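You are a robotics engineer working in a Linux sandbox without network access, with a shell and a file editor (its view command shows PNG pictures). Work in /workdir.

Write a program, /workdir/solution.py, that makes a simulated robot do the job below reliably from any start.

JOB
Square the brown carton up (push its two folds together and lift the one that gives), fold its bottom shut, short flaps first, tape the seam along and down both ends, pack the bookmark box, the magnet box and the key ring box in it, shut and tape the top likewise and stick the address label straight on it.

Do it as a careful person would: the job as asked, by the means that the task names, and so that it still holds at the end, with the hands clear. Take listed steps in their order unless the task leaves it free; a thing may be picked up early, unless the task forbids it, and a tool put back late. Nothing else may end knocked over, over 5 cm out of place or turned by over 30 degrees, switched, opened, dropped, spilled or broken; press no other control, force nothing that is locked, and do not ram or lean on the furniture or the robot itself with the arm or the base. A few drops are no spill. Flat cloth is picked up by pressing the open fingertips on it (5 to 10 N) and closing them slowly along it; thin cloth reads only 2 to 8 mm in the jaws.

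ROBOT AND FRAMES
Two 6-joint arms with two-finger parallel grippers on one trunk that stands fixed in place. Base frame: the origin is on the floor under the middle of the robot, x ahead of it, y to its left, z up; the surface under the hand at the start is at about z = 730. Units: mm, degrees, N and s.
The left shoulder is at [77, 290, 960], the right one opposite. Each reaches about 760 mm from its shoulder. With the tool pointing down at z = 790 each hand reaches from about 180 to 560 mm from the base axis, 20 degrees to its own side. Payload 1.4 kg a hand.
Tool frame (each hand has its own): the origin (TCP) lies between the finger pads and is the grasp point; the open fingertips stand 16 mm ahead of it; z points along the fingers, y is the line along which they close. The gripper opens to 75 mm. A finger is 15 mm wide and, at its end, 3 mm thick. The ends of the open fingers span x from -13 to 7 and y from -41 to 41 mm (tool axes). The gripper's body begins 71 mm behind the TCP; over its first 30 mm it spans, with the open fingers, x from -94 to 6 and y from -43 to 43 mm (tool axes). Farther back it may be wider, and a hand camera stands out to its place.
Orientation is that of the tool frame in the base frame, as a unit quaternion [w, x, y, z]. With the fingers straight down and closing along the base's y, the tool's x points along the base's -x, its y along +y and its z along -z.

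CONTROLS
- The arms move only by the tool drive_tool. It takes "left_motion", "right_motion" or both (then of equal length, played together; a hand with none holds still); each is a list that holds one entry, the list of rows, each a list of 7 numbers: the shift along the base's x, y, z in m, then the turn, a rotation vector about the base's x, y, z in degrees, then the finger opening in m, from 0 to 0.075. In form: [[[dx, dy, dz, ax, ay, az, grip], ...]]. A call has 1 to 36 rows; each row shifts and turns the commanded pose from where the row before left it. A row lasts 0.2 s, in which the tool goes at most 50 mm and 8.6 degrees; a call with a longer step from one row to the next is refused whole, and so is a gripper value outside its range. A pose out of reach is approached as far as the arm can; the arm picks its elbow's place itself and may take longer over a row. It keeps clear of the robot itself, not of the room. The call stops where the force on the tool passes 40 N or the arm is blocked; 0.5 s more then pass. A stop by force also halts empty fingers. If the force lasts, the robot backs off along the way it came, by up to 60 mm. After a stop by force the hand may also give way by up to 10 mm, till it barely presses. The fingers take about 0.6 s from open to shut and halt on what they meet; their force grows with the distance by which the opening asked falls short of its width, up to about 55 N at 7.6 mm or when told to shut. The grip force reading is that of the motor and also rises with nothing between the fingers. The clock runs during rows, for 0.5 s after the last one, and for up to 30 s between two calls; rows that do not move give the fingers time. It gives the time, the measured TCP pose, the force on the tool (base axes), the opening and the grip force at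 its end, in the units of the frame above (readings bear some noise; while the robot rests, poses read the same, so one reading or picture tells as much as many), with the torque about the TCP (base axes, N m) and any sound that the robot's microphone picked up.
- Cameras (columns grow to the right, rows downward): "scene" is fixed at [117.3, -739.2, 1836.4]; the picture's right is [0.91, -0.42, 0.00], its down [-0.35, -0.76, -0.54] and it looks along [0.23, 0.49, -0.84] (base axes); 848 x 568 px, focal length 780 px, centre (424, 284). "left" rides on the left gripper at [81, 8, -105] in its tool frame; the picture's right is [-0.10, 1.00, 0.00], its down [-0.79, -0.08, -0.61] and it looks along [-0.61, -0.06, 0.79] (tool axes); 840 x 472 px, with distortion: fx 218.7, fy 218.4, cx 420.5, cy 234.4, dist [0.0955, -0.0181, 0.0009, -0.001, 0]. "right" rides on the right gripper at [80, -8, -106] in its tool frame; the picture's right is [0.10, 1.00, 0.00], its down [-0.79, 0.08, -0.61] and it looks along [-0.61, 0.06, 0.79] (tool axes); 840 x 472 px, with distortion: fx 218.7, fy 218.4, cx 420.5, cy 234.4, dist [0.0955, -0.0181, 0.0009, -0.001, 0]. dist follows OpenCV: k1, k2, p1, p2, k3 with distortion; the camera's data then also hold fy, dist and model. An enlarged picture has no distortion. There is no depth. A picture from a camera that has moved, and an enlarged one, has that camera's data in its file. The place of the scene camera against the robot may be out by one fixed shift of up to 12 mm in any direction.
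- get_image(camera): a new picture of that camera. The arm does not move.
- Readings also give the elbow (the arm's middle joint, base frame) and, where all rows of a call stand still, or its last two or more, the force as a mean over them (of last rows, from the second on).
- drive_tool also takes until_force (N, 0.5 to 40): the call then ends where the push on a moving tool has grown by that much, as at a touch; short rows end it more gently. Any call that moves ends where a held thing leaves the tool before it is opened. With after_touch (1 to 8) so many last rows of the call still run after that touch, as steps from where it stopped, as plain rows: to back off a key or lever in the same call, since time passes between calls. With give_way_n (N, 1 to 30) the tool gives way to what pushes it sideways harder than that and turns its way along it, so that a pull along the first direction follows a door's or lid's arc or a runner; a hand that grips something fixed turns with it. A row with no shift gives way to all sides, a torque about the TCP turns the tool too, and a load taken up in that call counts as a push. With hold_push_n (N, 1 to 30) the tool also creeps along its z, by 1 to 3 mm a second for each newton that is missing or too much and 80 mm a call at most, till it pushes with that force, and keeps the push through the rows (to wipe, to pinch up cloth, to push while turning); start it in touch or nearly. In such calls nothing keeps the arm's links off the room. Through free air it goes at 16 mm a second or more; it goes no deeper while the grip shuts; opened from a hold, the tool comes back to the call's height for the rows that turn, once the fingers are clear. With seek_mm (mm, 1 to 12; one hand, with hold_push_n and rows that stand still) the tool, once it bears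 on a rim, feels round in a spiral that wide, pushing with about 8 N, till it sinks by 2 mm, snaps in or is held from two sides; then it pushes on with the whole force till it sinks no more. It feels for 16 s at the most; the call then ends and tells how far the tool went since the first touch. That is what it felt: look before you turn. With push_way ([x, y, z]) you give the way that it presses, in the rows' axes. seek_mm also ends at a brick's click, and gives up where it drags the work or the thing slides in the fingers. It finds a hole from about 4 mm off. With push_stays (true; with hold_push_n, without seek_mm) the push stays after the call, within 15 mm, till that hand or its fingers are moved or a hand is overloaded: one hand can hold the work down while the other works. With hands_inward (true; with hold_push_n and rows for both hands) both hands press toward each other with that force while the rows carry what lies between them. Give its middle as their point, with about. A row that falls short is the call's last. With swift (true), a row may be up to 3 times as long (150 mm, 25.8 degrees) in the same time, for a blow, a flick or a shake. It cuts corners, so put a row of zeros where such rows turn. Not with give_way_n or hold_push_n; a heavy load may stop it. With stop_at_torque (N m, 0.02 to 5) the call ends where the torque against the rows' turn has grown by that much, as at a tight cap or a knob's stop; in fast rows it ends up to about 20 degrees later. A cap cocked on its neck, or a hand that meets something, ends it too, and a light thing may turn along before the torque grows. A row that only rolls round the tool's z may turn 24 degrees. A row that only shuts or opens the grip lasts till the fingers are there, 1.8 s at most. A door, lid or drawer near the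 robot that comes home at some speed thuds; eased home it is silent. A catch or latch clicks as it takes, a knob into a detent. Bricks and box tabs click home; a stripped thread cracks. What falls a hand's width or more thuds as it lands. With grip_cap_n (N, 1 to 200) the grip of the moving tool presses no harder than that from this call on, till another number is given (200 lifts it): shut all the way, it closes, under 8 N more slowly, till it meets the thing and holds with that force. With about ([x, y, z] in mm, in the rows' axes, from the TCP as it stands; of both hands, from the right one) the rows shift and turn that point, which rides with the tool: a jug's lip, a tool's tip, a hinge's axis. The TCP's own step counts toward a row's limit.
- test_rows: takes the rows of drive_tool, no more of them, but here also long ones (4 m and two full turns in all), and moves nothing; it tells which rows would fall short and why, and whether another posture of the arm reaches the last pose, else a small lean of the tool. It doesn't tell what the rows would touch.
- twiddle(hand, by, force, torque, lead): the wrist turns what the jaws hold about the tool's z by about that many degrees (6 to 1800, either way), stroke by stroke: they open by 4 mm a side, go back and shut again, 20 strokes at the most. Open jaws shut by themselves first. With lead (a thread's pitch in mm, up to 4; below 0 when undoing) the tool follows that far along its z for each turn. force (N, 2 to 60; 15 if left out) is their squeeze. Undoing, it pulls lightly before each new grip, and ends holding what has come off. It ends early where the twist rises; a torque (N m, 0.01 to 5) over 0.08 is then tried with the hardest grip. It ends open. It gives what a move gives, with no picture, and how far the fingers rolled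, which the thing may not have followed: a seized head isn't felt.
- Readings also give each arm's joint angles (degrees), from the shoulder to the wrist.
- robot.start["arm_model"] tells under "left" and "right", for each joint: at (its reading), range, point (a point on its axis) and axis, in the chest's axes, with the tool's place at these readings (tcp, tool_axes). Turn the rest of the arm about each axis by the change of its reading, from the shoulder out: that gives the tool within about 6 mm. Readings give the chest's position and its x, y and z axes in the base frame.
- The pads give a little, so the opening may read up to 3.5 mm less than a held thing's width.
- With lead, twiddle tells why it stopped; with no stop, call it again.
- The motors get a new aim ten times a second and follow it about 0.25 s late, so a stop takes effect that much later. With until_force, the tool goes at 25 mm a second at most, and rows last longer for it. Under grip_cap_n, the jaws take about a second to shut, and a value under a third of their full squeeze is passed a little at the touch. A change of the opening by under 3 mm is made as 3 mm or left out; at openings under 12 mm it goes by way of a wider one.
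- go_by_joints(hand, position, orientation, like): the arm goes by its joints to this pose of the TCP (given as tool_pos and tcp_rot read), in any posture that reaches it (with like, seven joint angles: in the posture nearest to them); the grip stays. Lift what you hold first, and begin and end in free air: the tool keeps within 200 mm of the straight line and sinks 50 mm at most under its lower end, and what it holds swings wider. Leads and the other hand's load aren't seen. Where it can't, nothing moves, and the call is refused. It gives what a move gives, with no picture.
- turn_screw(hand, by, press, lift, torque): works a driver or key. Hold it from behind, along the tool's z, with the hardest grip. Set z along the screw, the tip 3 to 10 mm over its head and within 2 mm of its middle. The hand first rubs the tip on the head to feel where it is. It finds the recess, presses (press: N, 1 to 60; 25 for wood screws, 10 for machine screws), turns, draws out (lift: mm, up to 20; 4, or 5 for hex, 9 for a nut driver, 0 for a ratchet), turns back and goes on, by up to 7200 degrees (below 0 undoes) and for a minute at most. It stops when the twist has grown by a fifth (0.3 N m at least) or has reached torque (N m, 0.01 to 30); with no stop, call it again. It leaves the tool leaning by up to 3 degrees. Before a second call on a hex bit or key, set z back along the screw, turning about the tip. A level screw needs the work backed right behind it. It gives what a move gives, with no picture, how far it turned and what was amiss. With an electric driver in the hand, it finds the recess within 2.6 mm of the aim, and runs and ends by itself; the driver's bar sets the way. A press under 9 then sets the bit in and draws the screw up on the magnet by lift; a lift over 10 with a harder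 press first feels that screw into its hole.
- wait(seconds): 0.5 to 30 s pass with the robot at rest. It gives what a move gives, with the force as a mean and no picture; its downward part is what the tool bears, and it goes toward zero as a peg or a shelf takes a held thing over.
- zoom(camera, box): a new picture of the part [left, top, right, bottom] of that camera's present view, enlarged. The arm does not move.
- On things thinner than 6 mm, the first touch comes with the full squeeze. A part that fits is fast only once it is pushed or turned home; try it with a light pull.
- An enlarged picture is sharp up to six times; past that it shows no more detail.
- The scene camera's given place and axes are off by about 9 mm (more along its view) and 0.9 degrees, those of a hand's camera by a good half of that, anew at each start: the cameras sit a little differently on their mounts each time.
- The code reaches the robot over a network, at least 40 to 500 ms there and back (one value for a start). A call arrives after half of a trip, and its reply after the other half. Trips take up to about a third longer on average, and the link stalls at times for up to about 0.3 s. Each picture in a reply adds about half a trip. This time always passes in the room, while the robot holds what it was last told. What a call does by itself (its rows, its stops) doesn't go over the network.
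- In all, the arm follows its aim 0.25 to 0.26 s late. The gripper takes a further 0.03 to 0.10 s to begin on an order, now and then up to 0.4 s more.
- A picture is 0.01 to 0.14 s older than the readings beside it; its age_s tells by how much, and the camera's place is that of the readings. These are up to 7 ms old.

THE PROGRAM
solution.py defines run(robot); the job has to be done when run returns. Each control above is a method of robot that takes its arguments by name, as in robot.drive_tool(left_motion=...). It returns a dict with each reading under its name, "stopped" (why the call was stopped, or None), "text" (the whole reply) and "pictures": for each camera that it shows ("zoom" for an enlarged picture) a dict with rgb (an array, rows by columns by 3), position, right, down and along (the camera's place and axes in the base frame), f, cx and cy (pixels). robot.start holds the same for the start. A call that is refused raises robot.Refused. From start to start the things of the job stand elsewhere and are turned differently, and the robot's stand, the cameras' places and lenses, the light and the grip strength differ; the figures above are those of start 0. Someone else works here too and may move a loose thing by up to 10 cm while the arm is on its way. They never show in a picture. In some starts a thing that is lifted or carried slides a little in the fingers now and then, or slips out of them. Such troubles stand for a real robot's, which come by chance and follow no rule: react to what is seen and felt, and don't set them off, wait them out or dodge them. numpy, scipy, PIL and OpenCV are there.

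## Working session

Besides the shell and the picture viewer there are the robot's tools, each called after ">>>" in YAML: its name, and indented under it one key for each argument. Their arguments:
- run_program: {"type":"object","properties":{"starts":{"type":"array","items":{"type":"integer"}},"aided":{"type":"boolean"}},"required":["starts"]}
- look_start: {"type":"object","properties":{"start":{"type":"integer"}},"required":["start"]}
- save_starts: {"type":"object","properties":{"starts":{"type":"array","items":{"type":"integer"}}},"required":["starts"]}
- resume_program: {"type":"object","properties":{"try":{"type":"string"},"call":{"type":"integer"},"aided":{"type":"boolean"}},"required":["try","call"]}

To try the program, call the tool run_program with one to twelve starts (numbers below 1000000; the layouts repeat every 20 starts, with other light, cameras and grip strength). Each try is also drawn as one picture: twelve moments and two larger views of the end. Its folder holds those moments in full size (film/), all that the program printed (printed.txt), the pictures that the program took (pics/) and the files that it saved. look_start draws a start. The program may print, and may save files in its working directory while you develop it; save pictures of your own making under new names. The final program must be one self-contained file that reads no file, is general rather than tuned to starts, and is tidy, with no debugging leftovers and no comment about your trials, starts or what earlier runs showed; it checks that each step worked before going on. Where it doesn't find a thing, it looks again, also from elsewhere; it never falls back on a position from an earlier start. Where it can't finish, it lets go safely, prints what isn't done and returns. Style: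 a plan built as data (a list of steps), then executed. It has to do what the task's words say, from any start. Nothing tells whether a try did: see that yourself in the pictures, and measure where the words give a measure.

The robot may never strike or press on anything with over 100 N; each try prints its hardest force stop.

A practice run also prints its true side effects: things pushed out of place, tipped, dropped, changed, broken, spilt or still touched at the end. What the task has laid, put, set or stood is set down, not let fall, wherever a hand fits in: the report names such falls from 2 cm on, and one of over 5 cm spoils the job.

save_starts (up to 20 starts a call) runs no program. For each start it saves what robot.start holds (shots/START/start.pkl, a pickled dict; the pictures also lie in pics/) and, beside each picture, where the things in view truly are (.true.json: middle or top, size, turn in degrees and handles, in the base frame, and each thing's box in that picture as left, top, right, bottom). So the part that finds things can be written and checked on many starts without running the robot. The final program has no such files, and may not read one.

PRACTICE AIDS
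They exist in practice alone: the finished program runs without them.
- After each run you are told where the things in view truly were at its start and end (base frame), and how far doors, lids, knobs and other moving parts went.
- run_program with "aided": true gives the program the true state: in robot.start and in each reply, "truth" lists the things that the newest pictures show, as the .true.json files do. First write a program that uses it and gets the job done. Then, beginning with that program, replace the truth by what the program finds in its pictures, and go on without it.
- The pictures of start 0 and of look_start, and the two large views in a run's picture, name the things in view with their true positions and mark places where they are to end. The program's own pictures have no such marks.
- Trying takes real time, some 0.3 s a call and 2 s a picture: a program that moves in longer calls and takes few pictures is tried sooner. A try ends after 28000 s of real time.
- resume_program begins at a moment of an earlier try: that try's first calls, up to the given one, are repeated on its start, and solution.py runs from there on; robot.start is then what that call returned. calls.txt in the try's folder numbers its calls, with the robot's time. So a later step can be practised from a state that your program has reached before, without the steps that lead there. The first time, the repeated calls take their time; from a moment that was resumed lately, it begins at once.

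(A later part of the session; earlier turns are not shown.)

View /workdir/w/a.png

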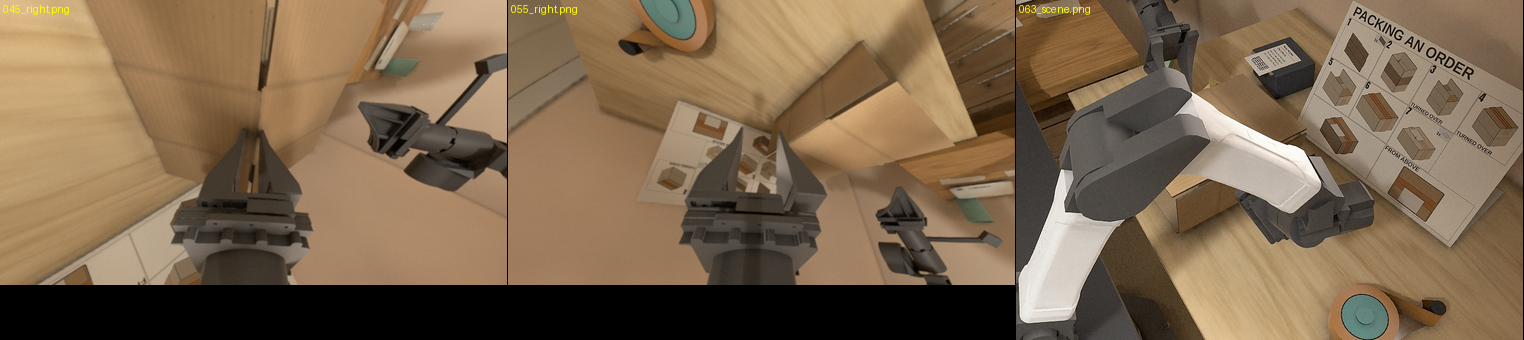

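```bash
cd /workdir; ls; ls dev; wc -l dev/*.py; cat dev/lib.py
```

```text
__pycache__
dev
pics
runs
shots
solution.py
start0
w
L
an.py
c1.py
c2.py
c3.py
c4.py
cam.py
dry
g1.py
g2.py
g3.py
kin.py
lay.py
lib.py
mk
mont.py
t1.py
t10.py
t11.py
t12.py
t13.py
t14.py
t15.py
t2.py
t3.py
t4.py
t5.py
t6.py
t7.py
t8.py
t9.py
u.py
    8 dev/an.py
   16 dev/c1.py
   23 dev/c2.py
   72 dev/c3.py
   21 dev/c4.py
   12 dev/cam.py
   16 dev/g1.py
   10 dev/g2.py
   17 dev/g3.py
   56 dev/kin.py
   32 dev/lay.py
   92 dev/lib.py
   21 dev/mont.py
   30 dev/t1.py
   18 dev/t10.py
    5 dev/t11.py
   15 dev/t12.py
   19 dev/t13.py
    8 dev/t14.py
   11 dev/t15.py
   16 dev/t2.py
   20 dev/t3.py
   28 dev/t4.py
   12 dev/t5.py
   20 dev/t6.py
   29 dev/t7.py
   32 dev/t8.py
    4 dev/t9.py
   11 dev/u.py
  674 total
import cv2, pickle
H=('left','right')
def rotvec(R): return np.degrees(Rot.from_matrix(R).as_rotvec())
def V(*a): return np.array(a,float)
class Bot:
    def __init__(s,robot):
        s.rb=robot; s.r=robot.start
        if 'left_tool_pos' not in s.r: s.r=robot.wait(seconds=0.5)
        s.cmd={h:s.pose(h) for h in H}
        s.g={h:(s.r[h+'_finger_gap'] if s.r[h+'_finger_force']<5 else 0) for h in H}
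        s.truth={}; s.note(robot.start); s.n=0
    def note(s,r):
        for t in r.get('truth',[]): s.truth[t['name'].replace('brown carton ','')]=t
    def pose(s,h): return np.array(s.r[h+'_tool_pos']),quat2R(s.r[h+'_tcp_rot'])
    def force(s,h): return np.array(s.r[h+'_contact_force'])
    def sync(s,h): s.cmd[h]=s.pose(h)
    def go(s,*steps,v=25,w=7,tag=None,lax=False,**kw):
        """each step: dict(left=(p,R,g), right=..., n=rows); None keeps"""
        hands=[h for h in H if any(h in st for st in steps)]
        cur={h:(s.cmd[h][0],s.cmd[h][1],s.g[h]) for h in hands}
        seq={h:[] for h in hands}
        for st in steps:
            tgt={}; n=st.get('n',1)
            for h in hands:
                t=tuple(st.get(h,()))+(None,)*3
                tgt[h]=tuple(c if x is None else x for c,x in zip(cur[h],t[:3]))
                n=max(n,int(np.ceil(np.linalg.norm(tgt[h][0]-cur[h][0])/st.get('v',v)-1e-6)),int(np.ceil(np.linalg.norm(rotvec(tgt[h][1]@cur[h][1].T))/w-1e-6)))
            for h in hands:
                dr=rotvec(tgt[h][1]@cur[h][1].T)
                for i in range(1,n+1):
                    seq[h].append((cur[h][0]+(np.asarray(tgt[h][0])-cur[h][0])*i/n,rv(dr*i/n)@cur[h][1],tgt[h][2]))
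                cur[h]=(np.asarray(tgt[h][0],float),tgt[h][1],tgt[h][2])
        N=len(seq[hands[0]])
        for h in hands:
            bad=[(i,ik(h,p,R)) for i,(p,R,g) in enumerate(seq[h]) if ik(h,p,R)[1]<0]
            if bad: raise RuntimeError(f'unreachable {tag} {h} {len(bad)} {bad[-1]} {seq[h][bad[-1][0]][0]}')
        for a in range(0,N,36):
            args={}
            for h in hands:
                rows=[]; p0,R0=s.cmd[h]
                for p,R,g in seq[h][a:a+36]:
                    rows.append([*((p-p0)/1000).tolist(),*rotvec(R@R0.T).tolist(),float(np.clip(g,0,75))/1000]); p0,R0=p,R
                args[h+'_motion']=[rows]; s.cmd[h]=(p0,R0); s.g[h]=g
            s.r=s.rb.drive_tool(**args,**kw); s.note(s.r); s.n+=1
            extra=[l for l in s.r['text'].split('\n') if not l.startswith(('left_','right_','time_s','chest','left joints','right joints','stops so far'))]
            if extra: print('  >>',tag,s.n,' | '.join(extra)[:260])
            pickle.dump(({k:v for k,v in s.r.items() if k not in('pictures',)},dict(s.cmd)),_rec); _rec.flush()
            if s.r['stopped'] or any('short' in l for l in extra):
                for h in hands: s.sync(h)
                if s.r['stopped'] and 'until_force' not in kw and not lax: s.show('STOP '+s.r['stopped']); s.look(); raise RuntimeError(s.r['stopped'])
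                if s.r['stopped']: break
        if tag: s.show(tag,hands)
        return s.r['stopped']
    def joints(s,h,p,R,**kw):
        s.r=s.rb.go_by_joints(hand=h,position=list(map(float,p)),orientation=list(map(float,R2quat(R))),**kw); s.note(s.r); s.n+=1; s.sync(h)
    def show(s,tag,hands=H):
        print(f'#{s.n} {tag} t={s.r["time_s"]:.0f}',*[f'{h[0].upper()}{s.pose(h)[0]} F{s.force(h)} g{s.r[h+"_finger_gap"]:.0f}' for h in hands],s.angles())
    def angles(s):
        T=s.truth; o=''
        f=lambda n:(f'{T[n]["now"]:.0f}' if n in T else '?')
        if 'inside' in T: o+=f'in{T["inside"]["top"]} y{T["inside"]["yaw"]:.0f} '
        o+='w'+f('left wall')
        for e in('bottom','top'): o+=' '+e[0]+':'+','.join(f(f'{a} {e} flap') for a in('left','right','front','back'))
        return o
    def look(s,cam='scene',box=None):
        r=s.rb.get_image(camera=cam) if box is None else s.rb.zoom(camera=cam,box=[int(b) for b in box]); s.note(r); s.n+=1
        return r['pictures'][cam if box is None else 'zoom']
    def zoom_at(s,p,size,cam='scene'):
        c=s.rb.start['pictures']['scene'] if 'scene' in s.rb.start['pictures'] else s.look()
        d=np.asarray(p)-c['position']; z=d@c['along']; u=c['cx']+c['f']*(d@c['right'])/z; v=c['cy']+c['f']*(d@c['down'])/z; r=min(c['f']*size/z/2,283)
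        u=np.clip(u,1.49*r,848-1.49*r); v=np.clip(v,r,568-r)
        return s.look('scene',[u-1.49*r,v-r,u+1.49*r,v+r])
    def wait(s,t):
        s.r=s.rb.wait(seconds=t); s.note(s.r); s.n+=1
def tool(az,tilt=0,roll=0):
    """fingers down, leaning by tilt toward heading az; at roll 0 the camera is behind"""
    return Rz(az)@Ry(-tilt)@DOWN@Rz(roll)
import builtins
_log=open('log.txt','w')
def print(*a,**k): builtins.print(*a,**k,file=_log,flush=True)
_rec=open('rec.pkl','wb')
KJ=np.array([300,300,300,25,17,10.])
def loaded(h,p,R,F,at=(3,0,16)):
    """the aim that leaves the hand at p,R while it pushes with F at the tool point `at`"""
    q=ik(h,p,R)[0]; J=jac(h,q); F=np.asarray(F,float)
    tau=J[:3].T@F/1000+J[3:].T@np.cross(R@np.asarray(at,float)/1000,F)
    return fk(h,q+np.degrees(tau/KJ))
TIP=V(3,0,16)
def touch(b,h,d=30,f=4):
    b.go({h:(b.cmd[h][0]+[0,0,-d],)},v=4,until_force=f); return b.pose(h)[0][2]
def shift(b,h,d,**kw): return b.go({h:(b.cmd[h][0]+d,)},**kw)
DRY=globals().get('DRY',False)
```

```bash
cd /workdir; cat dev/kin.py; cat dev/c1.py; cat dev/c2.py; cat dev/c4.py; cat dev/t15.py; cat dev/mk; cat dev/dry
```

```text
import numpy as np
from scipy.spatial.transform import Rotation as Rot
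np.set_printoptions(precision=1,suppress=True,linewidth=200)
BASE={'left':np.array([60.,300.,960.]),'right':np.array([60.,-300.,960.])}
LIM=np.array([[-148,173],[-88,118],[2,175],[-88,88],[2,178],[-118,118]],float)
def rv(v): return Rot.from_rotvec(np.radians(np.asarray(v,float))).as_matrix()
def Rz(a): return rv([0,0,a])
def Ry(a): return rv([0,a,0])
def Rx(a): return rv([a,0,0])
def unit(v):
    v=np.asarray(v,float); return v/np.linalg.norm(v)
def quat2R(q): return Rot.from_quat([q[1],q[2],q[3],q[0]]).as_matrix()
def R2quat(R):
    q=Rot.from_matrix(R).as_quat(); return [q[3],q[0],q[1],q[2]]
def frame(z,x):
    z=unit(z); x=np.asarray(x,float); x=unit(x-z*(x@z)); return np.column_stack([x,np.cross(z,x),z])
DOWN=frame([0,0,-1],[-1,0,0])
T0=np.array([[0,0,1],[0,1,0],[-1,0,0.]])
def fk(h,q,full=False):
    s=1 if h=='right' else -1
    R=Rz(s*q[0]); p=BASE[h]+R@[20,0,0]; pts=[p]
    R=R@Ry(q[1]); p=p+R@[0,0,264]; pts.append(p)
    R=R@Ry(q[2]-90); p=p+R@[245,0,60]; pts.append(p)
    R=R@Ry(q[3]); p=p+R@[74,0,0]; pts.append(p)
    R=R@Rz(-s*(q[4]-90))@Rx(s*q[5]); p=p+R@[166.3,0,-44]; pts.append(p)
    return (p,R@T0,pts) if full else (p,R@T0)
def ik(h,p,R):
    """joint angles and the least margin to a limit (deg); None when out of reach"""
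    s=1 if h=='right' else -1
    w=np.asarray(p,float)-44*R[:,0]-166.3*R[:,2]-BASE[h]
    a=np.degrees(np.arctan2(w[1],w[0])); Q=Rz(-a); w=Q@w; z=Q@R[:,2]
    pitch=np.degrees(np.arctan2(-z[2],z[0])); yaw=np.degrees(np.arcsin(np.clip(z[1],-1,1)))
    r=w[0]-20-74*np.cos(np.radians(pitch)); hgt=w[2]+74*np.sin(np.radians(pitch))
    d=np.hypot(r,hgt); L1=264; L2=np.hypot(245,60)
    c=(d*d-L1*L1-L2*L2)/(2*L1*L2)
    if abs(c)>1: return None,-abs(d-L1-L2)/3-10
    e=np.degrees(np.arccos(c))
    q2=np.degrees(np.arctan2(r,hgt))-np.degrees(np.arctan2(L2*np.sin(np.radians(e)),L1+L2*c))
    q3=e+np.degrees(np.arctan2(60,245))
    q4=(pitch-(q2+q3-90)+180)%360-180
    M=(Rz(a)@Ry(pitch)@Rz(yaw)).T@R@T0.T
    q=np.array([s*a,q2,q3,q4,90-s*yaw,s*np.degrees(np.arctan2(M[2,1],M[1,1]))])
    return q,min((q-LIM[:,0]).min(),(LIM[:,1]-q).min(),e)
def jac(h,q):
    """6x6: mm and rad of the TCP per rad of the joints"""
    p,R=fk(h,q); J=np.zeros((6,6))
    for j in range(6):
        p2,R2=fk(h,q+0.01*np.eye(6)[j]); J[:3,j]=p2-p; J[3:,j]=Rot.from_matrix(R2@R.T).as_rotvec()
    return J/np.radians(.01)
if __name__=='__main__':
    import pickle
    for s in range(5):
        S=pickle.load(open(f'/workdir/shots/{s}/start.pkl','rb'))
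        for h in BASE:
            q=np.array(S[h+'_joint angles'])[[0,1,3,4,5,6]]
            p,R=fk(h,q); print(p-S[h+'_tool_pos'],Rot.from_matrix(R.T@quat2R(S[h+'_tcp_rot'])).magnitude()*57.3, ik(h,S[h+'_tool_pos'],quat2R(S[h+'_tcp_rot']))[0]-q)
def cframe(b):
    t=b.truth['brown carton']; Q=Rz(t['yaw']+90); return V(*t['centre'][:2],730)+Q@[0,110,0],Q
def arc(th): t=np.radians(th); return V(0,160*(1-np.cos(t)),160*np.sin(t))
def crack(b):
    A,Q=cframe(b)
    RL=Q@Ry(-27)@tool(-90); RR=Q@Rx(22)@tool(0)
    pl=A+Q@[-144,-125,0]-RL@TIP; pr=A+Q@[-55,-392,0]-RR@TIP
    b.go(dict(left=(pl+[0,0,150],RL,0),right=(pr+[0,0,150],RR,0)),dict(left=(pl+[0,0,15],),right=(pr+[0,0,15],)),tag='over')
    touch(b,'right'); shift(b,'right',[0,0,2])
    touch(b,'left'); shift(b,'left',[0,0,7]); shift(b,'left',[20,0,0],v=4)
    touch(b,'left'); p,R=b.pose('left'); b.go(dict(left=loaded('left',p+[0,0,-1],R,[0,0,-16])))
    b.go(dict(right=(b.cmd['right'][0]+[-2,18,0],)),v=3,tag='right in')
    p0=b.cmd['right'][0]
    b.go(*[dict(right=(p0+Q@(arc(th)+[-4,5,0]),)) for th in(5,10,15,20,25,30,35)],v=6,tag='crack')
    b.go(*[dict(right=(p0+Q@(arc(th)+[-4,0,0]),)) for th in(30,25,20,15,10)],dict(right=(p0+Q@[0,-20,15],)),v=8,tag='back')
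    shift(b,'left',[-10,0,60],tag='free')
def square(b,top=177,slide=140):
    A,Q=cframe(b); th0=b.truth['left wall']['now']
    RL=Q@Rx(-30)@tool(0); RR=lambda th:Q@Rx(np.interp(th,[10,45,90,170],[40,50,40,10]))@tool(0,np.interp(th,[10,80,130,170],[0,20,20,5]))
    L=A+Q@[0,10,0]; C=A+Q@[0,-380,3.4]
    def right(th,pre,off=0):
        t=np.radians(th); d=unit([0,220+160*np.cos(t),-160*np.sin(t)]) if th<=90 else V(0,.8,-.6) if th<110 else V(0,0,-1)
        depth=np.interp(th,[10,50,90,120,170],[13,12,10,7,0])
        return (C+Q@(arc(th)+pre*d+[0,off,0])-RR(th)@[3,0,16-depth],RR(th),18)
    p=right(th0,-22)[0]
    b.go(dict(left=(L+[0,0,70]-RL@TIP,RL),right=(p+[0,0,60],RR(th0),18)),dict(left=(L+[0,0,15]-RL@TIP,),right=(p+[0,0,3],)),tag='folds')
    touch(b,'left'); shift(b,'left',[0,0,-1.5])
    for th in(th0,15,30,45,60,75,86):
        b.go(dict(right=right(th,np.interp(th,[10,90],[18,12]))),v=8,tag=f'th{th}')
        if th==30 and b.truth['left wall']['now']<15: b.look(); return
    b.go({h:(b.cmd[h][0]+Q@[0,-slide,0],) for h in H},v=10,tag='slide')
    b.go(dict(left=(b.cmd['left'][0]+[0,25,15],)),dict(left=(b.cmd['left'][0]+[0,250,170],)),tag='left off')
    A,Q=cframe(b); C=A+Q@[0,-380,3.4]
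    for peak in(150,top):
        for th in[t for t in(100,115,130,150,165,177) if t<=peak]:
            b.go(dict(right=right(th,np.interp(th,[90,120],[6,2]))),v=10,tag=f'th{th}')
        b.go(*[dict(right=right(th,0)) for th in(165,150,130,115,100,90,80) if th<peak],v=12,tag=f'back')
        b.go(dict(right=(b.cmd['right'][0]+[0,-30,30],)),tag='off'); b.wait(2); b.show('w')
        if peak<top: b.go(dict(right=right(b.truth['left wall']['now'],0)),dict(right=right(88,4)),v=8)
def carton(b):
    """centre of the tube, its axes and shear from the truth"""
    T=b.truth; th=T['left wall']['now']; c=(V(*T['left wall']['centre'])+T['right wall']['centre'])/2
    x=-unit(T['left wall']['axis']); y=V(*T['left wall']['centre'])-T['right wall']['centre']
    y=unit(y-x*(x@y)); s=V(0,-np.cos(np.radians(th)),np.sin(np.radians(th)))
    y=rv(x*np.degrees(np.arctan2(-1.7*2*np.cos(np.radians(th)),223)))@y
    return c,np.column_stack([x,y,np.cross(x,y)]),th
def turn(b,c1,R1,ends,th=None,g=40,sq=8,at=(0,0)):
    c0,R0,th0=carton(b); th=th or th0; lo=lambda R:730+lowest(R,th,ends)
    c0[2]=lo(R0)
    path=turn_path(c0,R0,V(*c1,lo(R1)),R1,lambda R:lo(R)+18)
    G={h:side_grip(h,path,th,g,ends,at) for h in H}; print([(round(r[0]),r[4:]) for r in G.values()])
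    def hands(c,R,d,up=0):
        if d<0: return {h:(*loaded(h,c+R@(G[h][1]-2*G[h][3]),R@G[h][2],R@G[h][3]*d),g) for h in H}
        return {h:(c+R@(G[h][1]+d*G[h][3])+[0,0,up],R@G[h][2],g) for h in H}
    b.go(hands(c0,R0,45,110),tag='above'); b.go(hands(c0,R0,45),hands(c0,R0,15),tag='beside')
    b.go(hands(c0,R0,-sq),v=6,tag='squeeze',lax=True); print(carton(b)[0],rotvec(carton(b)[1]@R0.T))
    for k in((1,2),(3,4,5,6),(7,8,9),(10,)):
        b.go(*[hands(*path[i],-sq) for i in k],v=12,w=5,tag='turn'); c,R,_=carton(b); print('   err',c-path[k[-1]][0],rotvec(R@path[k[-1]][1].T))
        if np.linalg.norm(c-path[k[-1]][0])>40: b.look(); raise RuntimeError('lost')
    b.go(hands(*path[-1],10),v=8,lax=True); b.go(hands(*path[-1],45),tag='let go'); b.go(hands(*path[-1],60,90),tag='up')
def run(robot):
    b=Bot(robot); b.look('left');b.look('right'); b.g['right']=18
    A,Q=cframe(b); p0=b.pose('right')[0]; th0=b.truth['left wall']['now']
    to=lambda th,dz=0,dy=0:dict(right=(p0+Q@(arc(th)-arc(th0))+[0,dy,dz],))
    b.go(to(128,0),to(134,0),v=6,tag='134',lax=True)
    for th in(120,110,100,90): b.go(to(th,6,-4),v=6,tag=f'back{th}',lax=True)
    b.go(to(80,20,-10),v=6,tag='off',lax=True)
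    b.go(dict(right=(V(430,-330,990),tool(30,20),40))); b.look('right'); b.show('rest')
    if DRY: return
    turn(b,(400,-100),Ry(90),(131,131),90)
    b.look('left');b.look('right');b.look(); print(carton(b))
#!/bin/bash
cd /workdir/dev; (sed '/^if __name__/,$d' kin.py; cat lib.py; cat "$@") > ../solution.py; python3 -m py_compile ../solution.py
#!/usr/bin/env python3
"""dry START | dry RUN INDEX : runs solution.py on a kinematic mock"""
import sys,os,traceback
sys.path.insert(0,'/workdir/dev')
from lay import *
from an import recs
class Mock:
    class Refused(Exception): pass
    def __init__(s,a):
        if len(a)==1: s.start=start(int(a[0])); T=truth(int(a[0]))
        else:
            R=recs(a[0]); k=int(a[1]); R=R[:k+1] if k!=-1 else R; s.start=dict(R[-1][0]); T={}
            for r,_ in R: T.update({t['name']:t for t in r.get('truth',[])})
            s.start['pictures']=start(7)['pictures']
        T.setdefault('teal tape gun',dict(name='teal tape gun',centre=[439,-498,759],yaw=3))
        s.start['truth']=[dict(t,name=n) for n,t in T.items()]; s.r=dict(s.start,text='',stopped=None)
    def drive_tool(s,**k):
        s.r=dict(s.r,stopped=None)
        for h in('left','right'):
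            if h+'_motion' not in k: continue
            rows=k[h+'_motion'][0]; p=np.array(s.r[h+'_tool_pos']); R=quat2R(s.r[h+'_tcp_rot'])
            if 'until_force' in k: rows=rows[:max(1,len(rows)//2)]; s.r['stopped']='touch'
            for w in rows:
                assert np.linalg.norm(w[:3])<.0501 and np.linalg.norm(w[3:6])<8.61
                p=p+np.array(w[:3])*1000; R=rv(w[3:6])@R; s.r[h+'_finger_gap']=w[6]*1000
            s.r[h+'_tool_pos']=p; s.r[h+'_tcp_rot']=R2quat(R)
        return s.r
    def go_by_joints(s,hand,position,orientation,**k):
        assert ik(hand,position,quat2R(orientation))[1]>0
        s.r=dict(s.r); s.r[hand+'_tool_pos']=position; s.r[hand+'_tcp_rot']=orientation; return s.r
    def wait(s,**k): return s.r
    def get_image(s,camera): return dict(pictures=s.start['pictures'])
    def zoom(s,camera,box): return dict(pictures=dict(zoom=s.start['pictures']['scene']))
m=Mock(sys.argv[1:]); os.makedirs('/tmp/dry',exist_ok=True); os.chdir('/tmp/dry')
g={'DRY':True}; exec(compile(open('/workdir/solution.py').read(),'solution.py','exec'),g)
try: g['run'](m); print('dry ok')
except Exception as e: print('DRY FAIL',repr(e)[:300],[f.lineno for f in traceback.extract_tb(e.__traceback__)])
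```

View /workdir/start0/pics/000_scene.png

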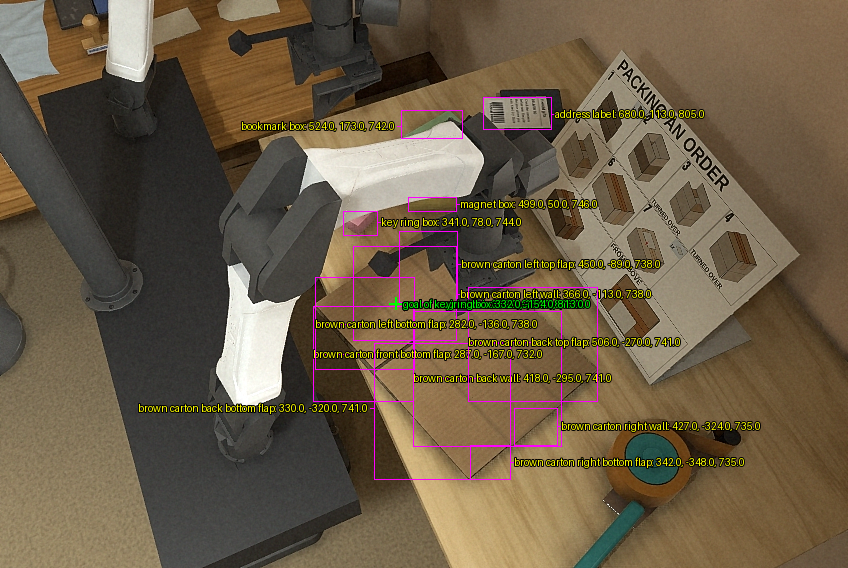

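```bash
cd /workdir; cat dev/c3.py; cat dev/lay.py | head -20; python3 - <<'E'
import json
d=json.load(open('shots/7/pics/000_scene.true.json')) if __import__('os').path.exists('shots/7/pics/000_scene.true.json') else None
for t in (d if isinstance(d,list) else d.get('things',d)): print(t)
E
```

```text
def box(c,R,half): return (np.asarray(c,float),np.asarray(R,float),np.asarray(half,float))
PLATE=box([0,0,868],np.eye(3),[140,410,25]); TABLE=box([500,0,680],np.eye(3),[900,900,50])
def gap_to(P,B):
    d=np.abs((P[:,:3]-B[0])@B[1])-B[2]
    return (np.linalg.norm(np.maximum(d,0),axis=1)+np.minimum(d.max(1),0)-P[:,3]).min()
def hull(h,p,R,g,q):
    L=[[81,8 if h=='left' else -8,-105,20],[45,0,-108,10],[-44,0,-125,38]]
    for s in(1,-1):
        L+=[[x,s*(g/2+t),z,t] for x,z,t in((3,-15,4),(0,-40,7),(-3,-60,10),(-32,-16,4),(-52,-38,7),(-82,-58,10))]
        L+=[[x,s*29,-86,15] for x in(-80,-56,-32,-8)]
    L=np.array(L,float); L[:,:3]=L[:,:3]@R.T+p
    _,e,w4,w5,_=fk(h,q,True)[2]
    A=[[*w5,40],[*w4,45],[*(w4+w5)/2,42]]+[[*(e+(w4-e)*t),38] for t in(0,.25,.5,.75)]
    return np.vstack([L,A])
def slack(h,p,R,g,obs):
    q,m=ik(h,p,R)
    if q is None or m<0: return m-20
    P=hull(h,p,R,g,q)
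    return min(m,*[gap_to(P,B) for B in[PLATE,TABLE,*obs]])
def tube_boxes(c,R,th=90,ends=(131,131)):
    """carton frame: x along the tube (bottom at -x), y along the long wall, z from front to back wall"""
    o=[]; s=V(0,-np.cos(np.radians(th)),np.sin(np.radians(th))); x=V((ends[1]-ends[0])/2,0,0); L=sum(ends)/2
    for k in(1,-1):
        o.append(box(c+R@(x+k*81.7*s),R,[L,110,1.7]))
        o.append(box(c+R@(x+[0,k*111.7,0]),R@Rx(90-th),[L,1.7,80]))
    return o
def turn_path(c0,R0,c1,R1,lift,n=9):
    dr=rotvec(R1@R0.T); o=[(c0,R0)]
    for t in np.linspace(0,1,n):
        R=rv(dr*t)@R0; c=c0+(c1-c0)*t; c[2]=lift(R); o.append((c,R))
    return o+[(c1,R1)]
def side_grip(h,path,th,g,ends,at=(0,0),obs=()):
    k=1 if (path[0][1][1,1]>0)==(h=='left') else -1
    s=V(0,-np.cos(np.radians(th)),np.sin(np.radians(th))); n=k*V(0,s[2],-s[1]); best=(-1e9,)
    for beta in range(-180,180,15):
        u=np.cos(np.radians(beta))*s+V(-np.sin(np.radians(beta)),0,0)
        if (path[len(path)//2][1]@u)[2]<.3: continue
        for i in(40,50,60,70):
            z=-n*np.sin(np.radians(i))-u*np.cos(np.radians(i))
            for side in(1,-1):
                Rt=frame(z,side*n); tip=V(7,0,16) if side<0 else V(-13,0,12); pt=V(at[0],k*110,0)+at[1]*s+3.4*n-Rt@tip
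                m=1e9
                for c,R in path:
                    m=min(m,slack(h,c+R@pt,R@Rt,g,obs))
                    if m<best[0]: break
                else:
                    q=ik(h,c+R@pt,R@Rt)[0]
                    if q is not None: m=min(m,20+min(gap_to(hull(h,c+R@pt,R@Rt,g,q),B) for B in tube_boxes(c,R,th,ends))*3)
                    if m>best[0]: best=(m,pt,Rt,V(0,k,0),beta,i,side)
    return best
def lowest(R,th,ends):
    s=V(0,-np.cos(np.radians(th)),np.sin(np.radians(th)))
    return -min((R@(V(x,y,0)+k*83.4*s))[2] for x in(-ends[0],ends[1]) for y in(113,-113) for k in(1,-1))
def leaflet(x): return box(V(x,-200,730)+Ry(20)@[20,0,135],Ry(20),[20,230,135])
def pinches(th,end=-1):
    s=V(0,-np.cos(np.radians(th)),np.sin(np.radians(th))); X=V(-end,0,0)
    for name,o,e,offs,k in(('left',V(127*end,111.7,0),s,(-50,-25,0,25,50),1),('right',V(127*end,-111.7,0),s,(-50,-25,0,25,50),3),('back',V(131*end,0,0)+81.7*s,V(0,1,0),(-80,-40,0,40,80),0)):
        for a in offs:
            for ga in range(-60,61,15):
                z=np.cos(np.radians(ga))*X+np.sin(np.radians(ga))*e; w=np.cross(np.cross(X,e),z)
                for side in(1,-1): yield (name,a,ga,side),k,o+a*e+24*X-16*z,frame(z,side*w)
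def pinch_plan(h,path,th,ends,obs,g=36):
    best=(-1e9,); c,R=path[0]; TB=tube_boxes(c,R,th,ends)
    for name,k,pt,Rt in pinches(th):
        p,Rr=c+R@pt,R@Rt; q,m=ik(h,p,Rr)
        if q is None or m<max(best[0],0): continue
        P=hull(h,p,Rr,g,q); m=min(m,*[10+2*gap_to(P,B) for B in TB],slack(h,p-30*Rr[:,2],Rr,g,obs))
        for c2,R2 in path:
            if m<best[0]: break
            m=min(m,slack(h,c2+R2@pt,R2@Rt,0,obs))
        if m>best[0]: best=(m,pt,Rt,name)
    return best
from u import *
import pickle
def truth(s):
    T={}
    for f in glob.glob(f'/workdir/shots/{s}/pics/*.true.json'):
        for t in json.load(open(f))['things']: T[t['name']]=t
    if 'brown carton' not in T:
        for n,t in list(T.items()):
            if n=='brown carton inside': Q=Rz(t['yaw']+90); T['brown carton']=dict(centre=np.array(t['top'])+Q@[45,0,-81],yaw=t['yaw'])
    return T
def start(s):
    S=pickle.load(open(f'/workdir/shots/{s}/start.pkl','rb'))
    S['pictures']={n:{k:(np.array(v) if isinstance(v,list) else v) for k,v in c.items()} for n,c in S['pictures'].items()}
    return S
if __name__=='__main__':
  ims=[]
  for s in range(20):
    T=truth(s); c=start(s)['pictures']['scene']
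    im=ortho(c,730,850,450,1200,780,3.)
    im=(255*(im/255.)**.75).astype('u1')
{'name': 'brown carton', 'centre': [443.0, -89.0, 732.0], 'size': [220.0, 101.0, 4.0], 'yaw': -87.0, 'tilt': 0, 'foot_top_z': [730.0, 733.0]}
{'name': 'bookmark box', 'centre': [459.0, 279.0, 742.0], 'size': [160.0, 42.0, 24.0], 'yaw': 51.0, 'tilt': 0, 'foot_top_z': [730.0, 754.0]}
{'name': 'brown carton inside', 'top': [399.0, -92.0, 813.0], 'size': [208.0, 148.0], 'yaw': -87.0}
{'name': 'magnet box', 'centre': [523.0, 127.0, 746.0], 'size': [110.0, 55.0, 32.0], 'yaw': 24.0, 'tilt': 0, 'foot_top_z': [730.0, 762.0], 'box': [282, 133, 362, 207]}
{'name': 'key ring box', 'centre': [373.0, 126.0, 744.0], 'size': [85.0, 52.0, 28.0], 'yaw': -145.0, 'tilt': 0, 'foot_top_z': [730.0, 758.0], 'box': [191, 201, 239, 245]}
{'name': 'address label', 'centre': [695.0, 114.0, 805.0], 'size': [76.0, 114.0, 0.0], 'yaw': -94.0, 'tilt': 0, 'foot_top_z': [804.0, 806.0], 'box': [382, 73, 477, 127]}
{'name': 'brown carton left bottom flap', 'centre': [354.0, -64.0, 738.0], 'handles': [[323.0, -92.0, 739.0]], 'moves': 'turns', 'axis': [0.06, -1.0, 0.03], 'pivot': [395.0, -62.0, 738.0], 'now': 0.0, 'shut_open': [90.0, 0.0], 'box': [219, 262, 338, 373]}
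{'name': 'brown carton front bottom flap', 'centre': [352.0, -94.0, 732.0], 'handles': [[318.0, -61.0, 732.0]], 'moves': 'turns', 'axis': [-0.06, 1.0, 0.0], 'pivot': [393.0, -92.0, 732.0], 'now': 0.0, 'shut_open': [90.0, 0.0], 'box': [217, 293, 336, 416]}
{'name': 'brown carton left wall', 'centre': [441.0, -59.0, 738.0], 'moves': 'turns', 'axis': [-1.0, -0.06, 0.0], 'pivot': [446.0, -139.0, 739.0], 'now': 2.0, 'shut_open': [90.0, 0.0], 'box': [273, 229, 404, 340]}
{'name': 'brown carton back bottom flap', 'centre': [361.0, -254.0, 741.0], 'handles': [[331.0, -292.0, 741.0]], 'moves': 'turns', 'axis': [0.06, -1.0, 0.0], 'pivot': [402.0, -252.0, 741.0], 'now': 0.0, 'shut_open': [90.0, 0.0], 'box': [279, 343, 448, 524]}
{'name': 'brown carton right bottom flap', 'centre': [367.0, -284.0, 735.0], 'handles': [[333.0, -260.0, 734.0]], 'moves': 'turns', 'axis': [-0.06, 1.0, -0.03], 'pivot': [408.0, -282.0, 735.0], 'now': -0.0, 'shut_open': [90.0, 0.0], 'box': [388, 480, 448, 523]}
{'name': 'brown carton back wall', 'centre': [452.0, -249.0, 741.0], 'moves': 'turns', 'axis': [-1.0, -0.06, 0.0], 'pivot': [459.0, -359.0, 739.0], 'now': 178.0, 'shut_open': [90.0, 0.0], 'box': [336, 301, 524, 482]}
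{'name': 'brown carton left top flap', 'centre': [529.0, -54.0, 738.0], 'handles': [[561.0, -52.0, 738.0]], 'moves': 'turns', 'axis': [-0.06, 1.0, -0.03], 'pivot': [488.0, -56.0, 738.0], 'now': 0.0, 'shut_open': [90.0, 0.0], 'box': [336, 205, 454, 301]}
{'name': 'brown carton front top flap', 'centre': [534.0, -84.0, 732.0], 'handles': [[567.0, -82.0, 732.0]], 'moves': 'turns', 'axis': [0.06, -1.0, 0.0], 'pivot': [494.0, -86.0, 732.0], 'now': 0.0, 'shut_open': [90.0, 0.0], 'box': [387, 206, 456, 302]}
{'name': 'brown carton right wall', 'centre': [454.0, -279.0, 735.0], 'moves': 'turns', 'axis': [-1.0, -0.06, 0.0], 'pivot': [450.0, -199.0, 733.0], 'now': 2.0, 'shut_open': [90.0, 0.0], 'box': [453, 433, 521, 481]}
{'name': 'chipboard gift tag', 'centre': [170.0, 690.0, 761.0], 'size': [120.0, 76.0, 2.0], 'yaw': 6.0, 'tilt': 0, 'foot_top_z': [760.0, 762.0]}
```

View /workdir/w/lay.png

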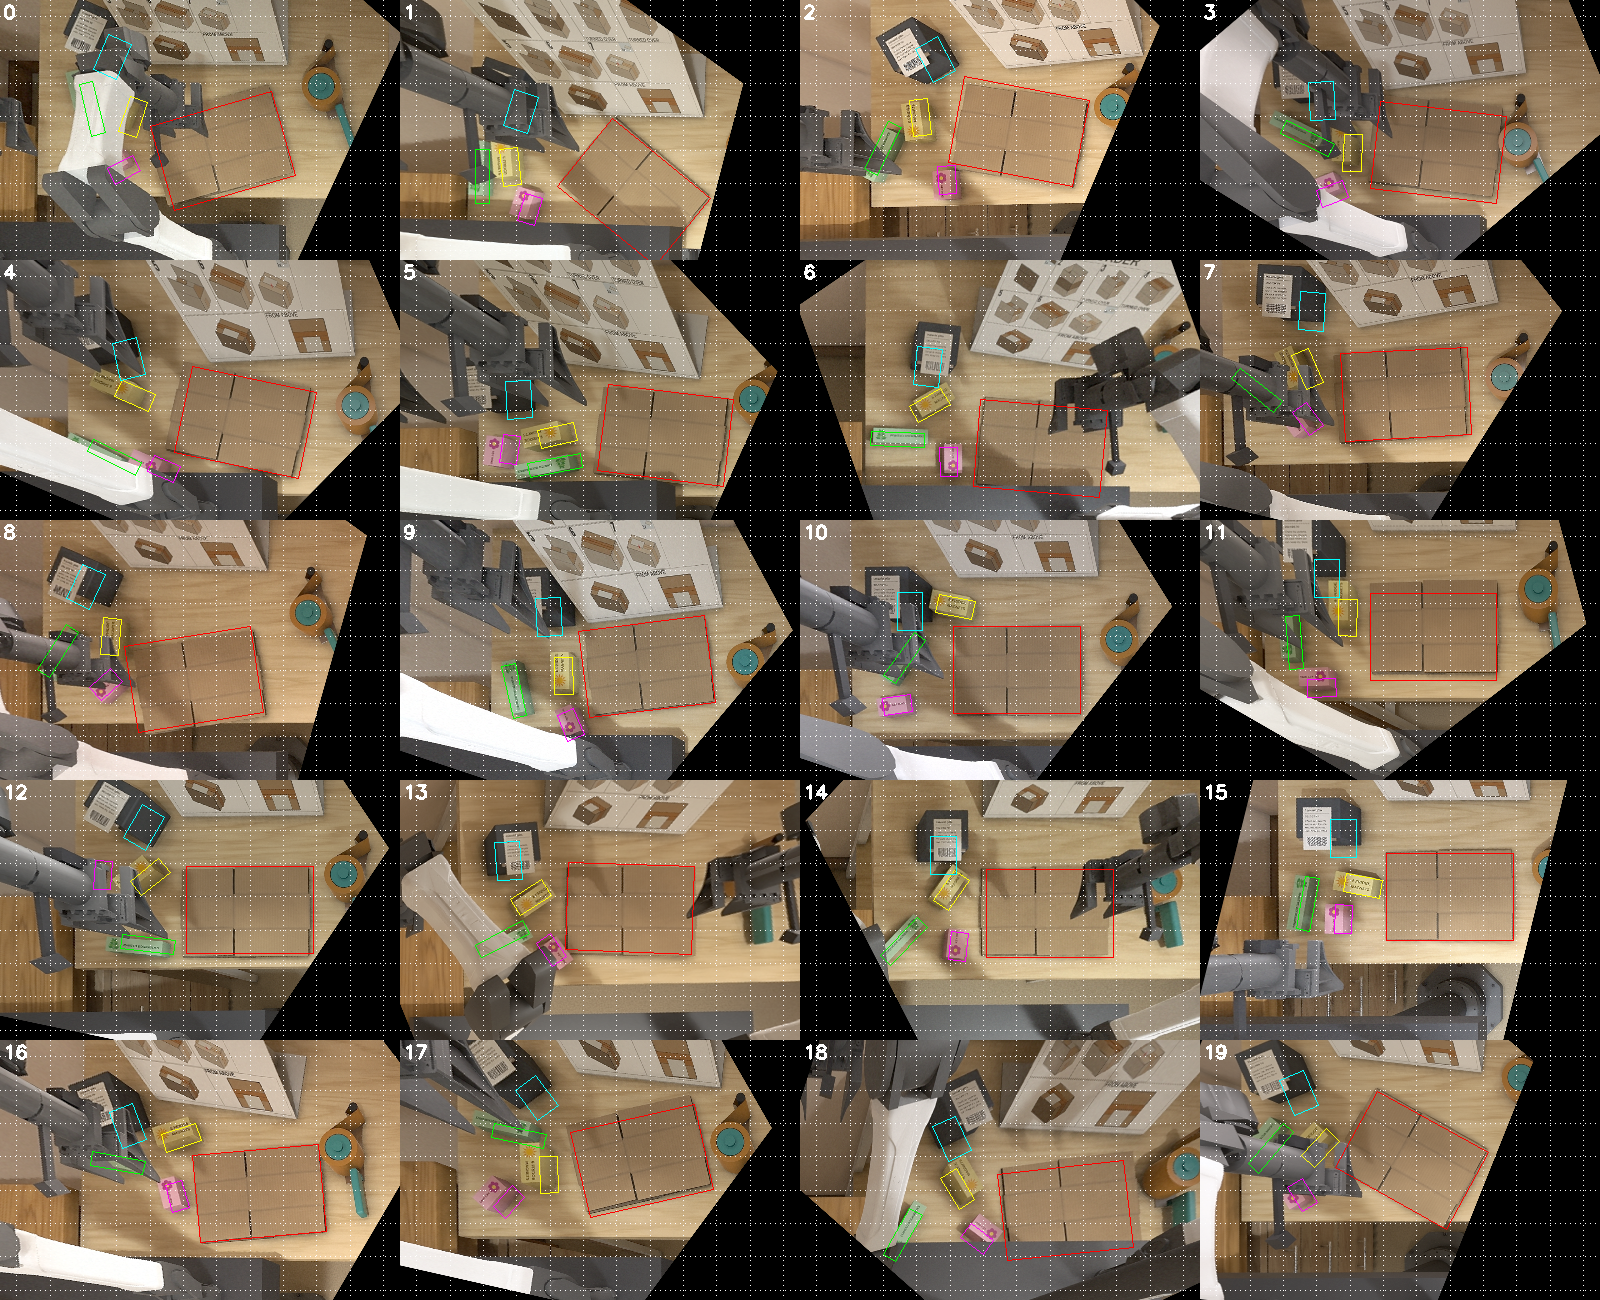

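```bash
cd /workdir/dev; python3 - <<'E'
from lay import *
for s in range(20):
    T=truth(s); f=lambda n:(f"{n[:4]}({T[n]['centre'][0]:.0f},{T[n]['centre'][1]:.0f},{T[n]['yaw']:.0f})" if n in T else n[:4]+'?')
    print(s,*[f(n) for n in('brown carton','bookmark box','magnet box','key ring box','address label')])
E
cat g1.py
```

```text
0 brow(374,-142,-74) book(524,173,14) magn(499,50,-18) key (341,78,-61) addr(680,113,-113)
1 brow(322,-190,-129) book(321,203,0) magn(349,119,-173) key (222,60,163) addr(515,87,-108)
2 brow(471,-127,-101) book(405,201,-27) magn(498,89,7) key (310,8,-177) addr(671,44,-61)
3 brow(402,-186,-97) book(434,128,64) magn(391,-8,178) key (268,52,111) addr(547,83,-87)
4 brow(379,-208,-102) book(258,106,-116) magn(443,44,67) key (224,-41,67) addr(553,64,-77)
5 brow(334,-268,-97) book(234,-16,101) magn(324,-22,102) key (281,121,172) addr(431,93,-87)
6 brow(291,-191,-95) book(311,157,-92) magn(414,61,-60) key (244,4,1) addr(529,66,-96)
7 brow(443,-89,-87) book(459,279,51) magn(523,127,24) key (373,126,-145) addr(695,114,-94)
8 brow(359,-54,-81) book(457,276,-32) magn(500,117,-4) key (356,132,-47) addr(650,192,-114)
9 brow(400,-212,-83) book(338,107,-168) magn(382,-41,1) key (235,-62,22) addr(558,3,-88)
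10 brow(400,-120,-90) book(436,136,145) magn(589,-16,-102) key (295,158,-82) addr(575,120,-90)
11 brow(500,-170,-90) book(482,166,4) magn(557,7,-1) key (346,85,92) addr(675,70,-90)
12 brow(460,-220,-90) book(357,6,-96) magn(558,-1,129) key (564,141,-3) addr(708,17,-120)
13 brow(468,-160,-92) book(372,143,117) magn(497,58,-57) key (341,-5,-145) addr(607,124,-86)
14 brow(450,-220,-90) book(366,138,136) magn(519,-5,-35) key (350,-25,-6) addr(625,20,-90)
15 brow(500,-220,-90) book(479,127,170) magn(533,-39,-101) key (432,20,178) addr(675,20,-90)
16 brow(382,-249,-85) book(480,97,80) magn(557,-94,-72) key (381,-82,-164) addr(592,67,-69)
17 brow(469,-199,-77) book(562,94,78) magn(446,3,-178) key (364,123,138) addr(676,40,-53)
18 brow(329,-267,-84) book(264,142,-30) magn(403,-23,31) key (253,-82,53) addr(554,-7,-65)
19 brow(528,-116,-119) book(525,237,-41) magn(525,88,-44) key (384,143,32) addr(690,153,-67)
from kin import *
def tool(az,tilt=0,roll=0): return Rz(az)@Ry(-tilt)@DOWN@Rz(roll)
O=np.array([142,-51,0.]); N0=np.array([[0,1,0],[0,0,-1],[-1,0,0.]])
def margin(hand,c,top,h,Rg,G):
    Q=Rz(h-90); worst=99; low=1e9
    for s,dz,psi in((122,-45,0),(122,11,0),(60,11,10),(0,11,25),(-60,11,40),(-122,11,50),(-122,-45,55),(-135,-70,30)):
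        R=Q@N0@Rz(psi); o=np.array([*c,top])+Q@[s,0,dz]; p=o+R@(G-O)
        q,m=ik(hand,p,R@Rg); worst=min(worst,m)
        if q is not None:
            for w in fk(hand,q,True)[2][2:4]:
                if np.hypot(max(w[0]-140,0),max(w[2]-893,0))<50: worst=min(worst,-1)
    return worst
for name,Rg,G in(('fin t0',tool(0),[-65,-17,0]),('fin t30',tool(0,30),[-42,-17,0]),('fin t40',tool(0,40),[-40,-17,3]),('cam t0',tool(0,0,180),[-30,-17,0]),('cam t30',tool(0,30,180),[-40,-17,0]),('cam t45',tool(0,45,180),[-40,-17,0])):
  print(name)
  for c in((320,0),(380,0),(440,0),(500,0),(320,-100),(380,-100),(440,-100),(380,-200),(440,-200)):
    print('  ',c,' '.join('%d:%d/%d'%(h,*[margin('right',c,t,h,Rg,np.array(G,float)) for t in(837,917)]) for h in range(-30,181,15) if min(margin('right',c,t,h,Rg,np.array(G,float)) for t in(837,917))>0))
```

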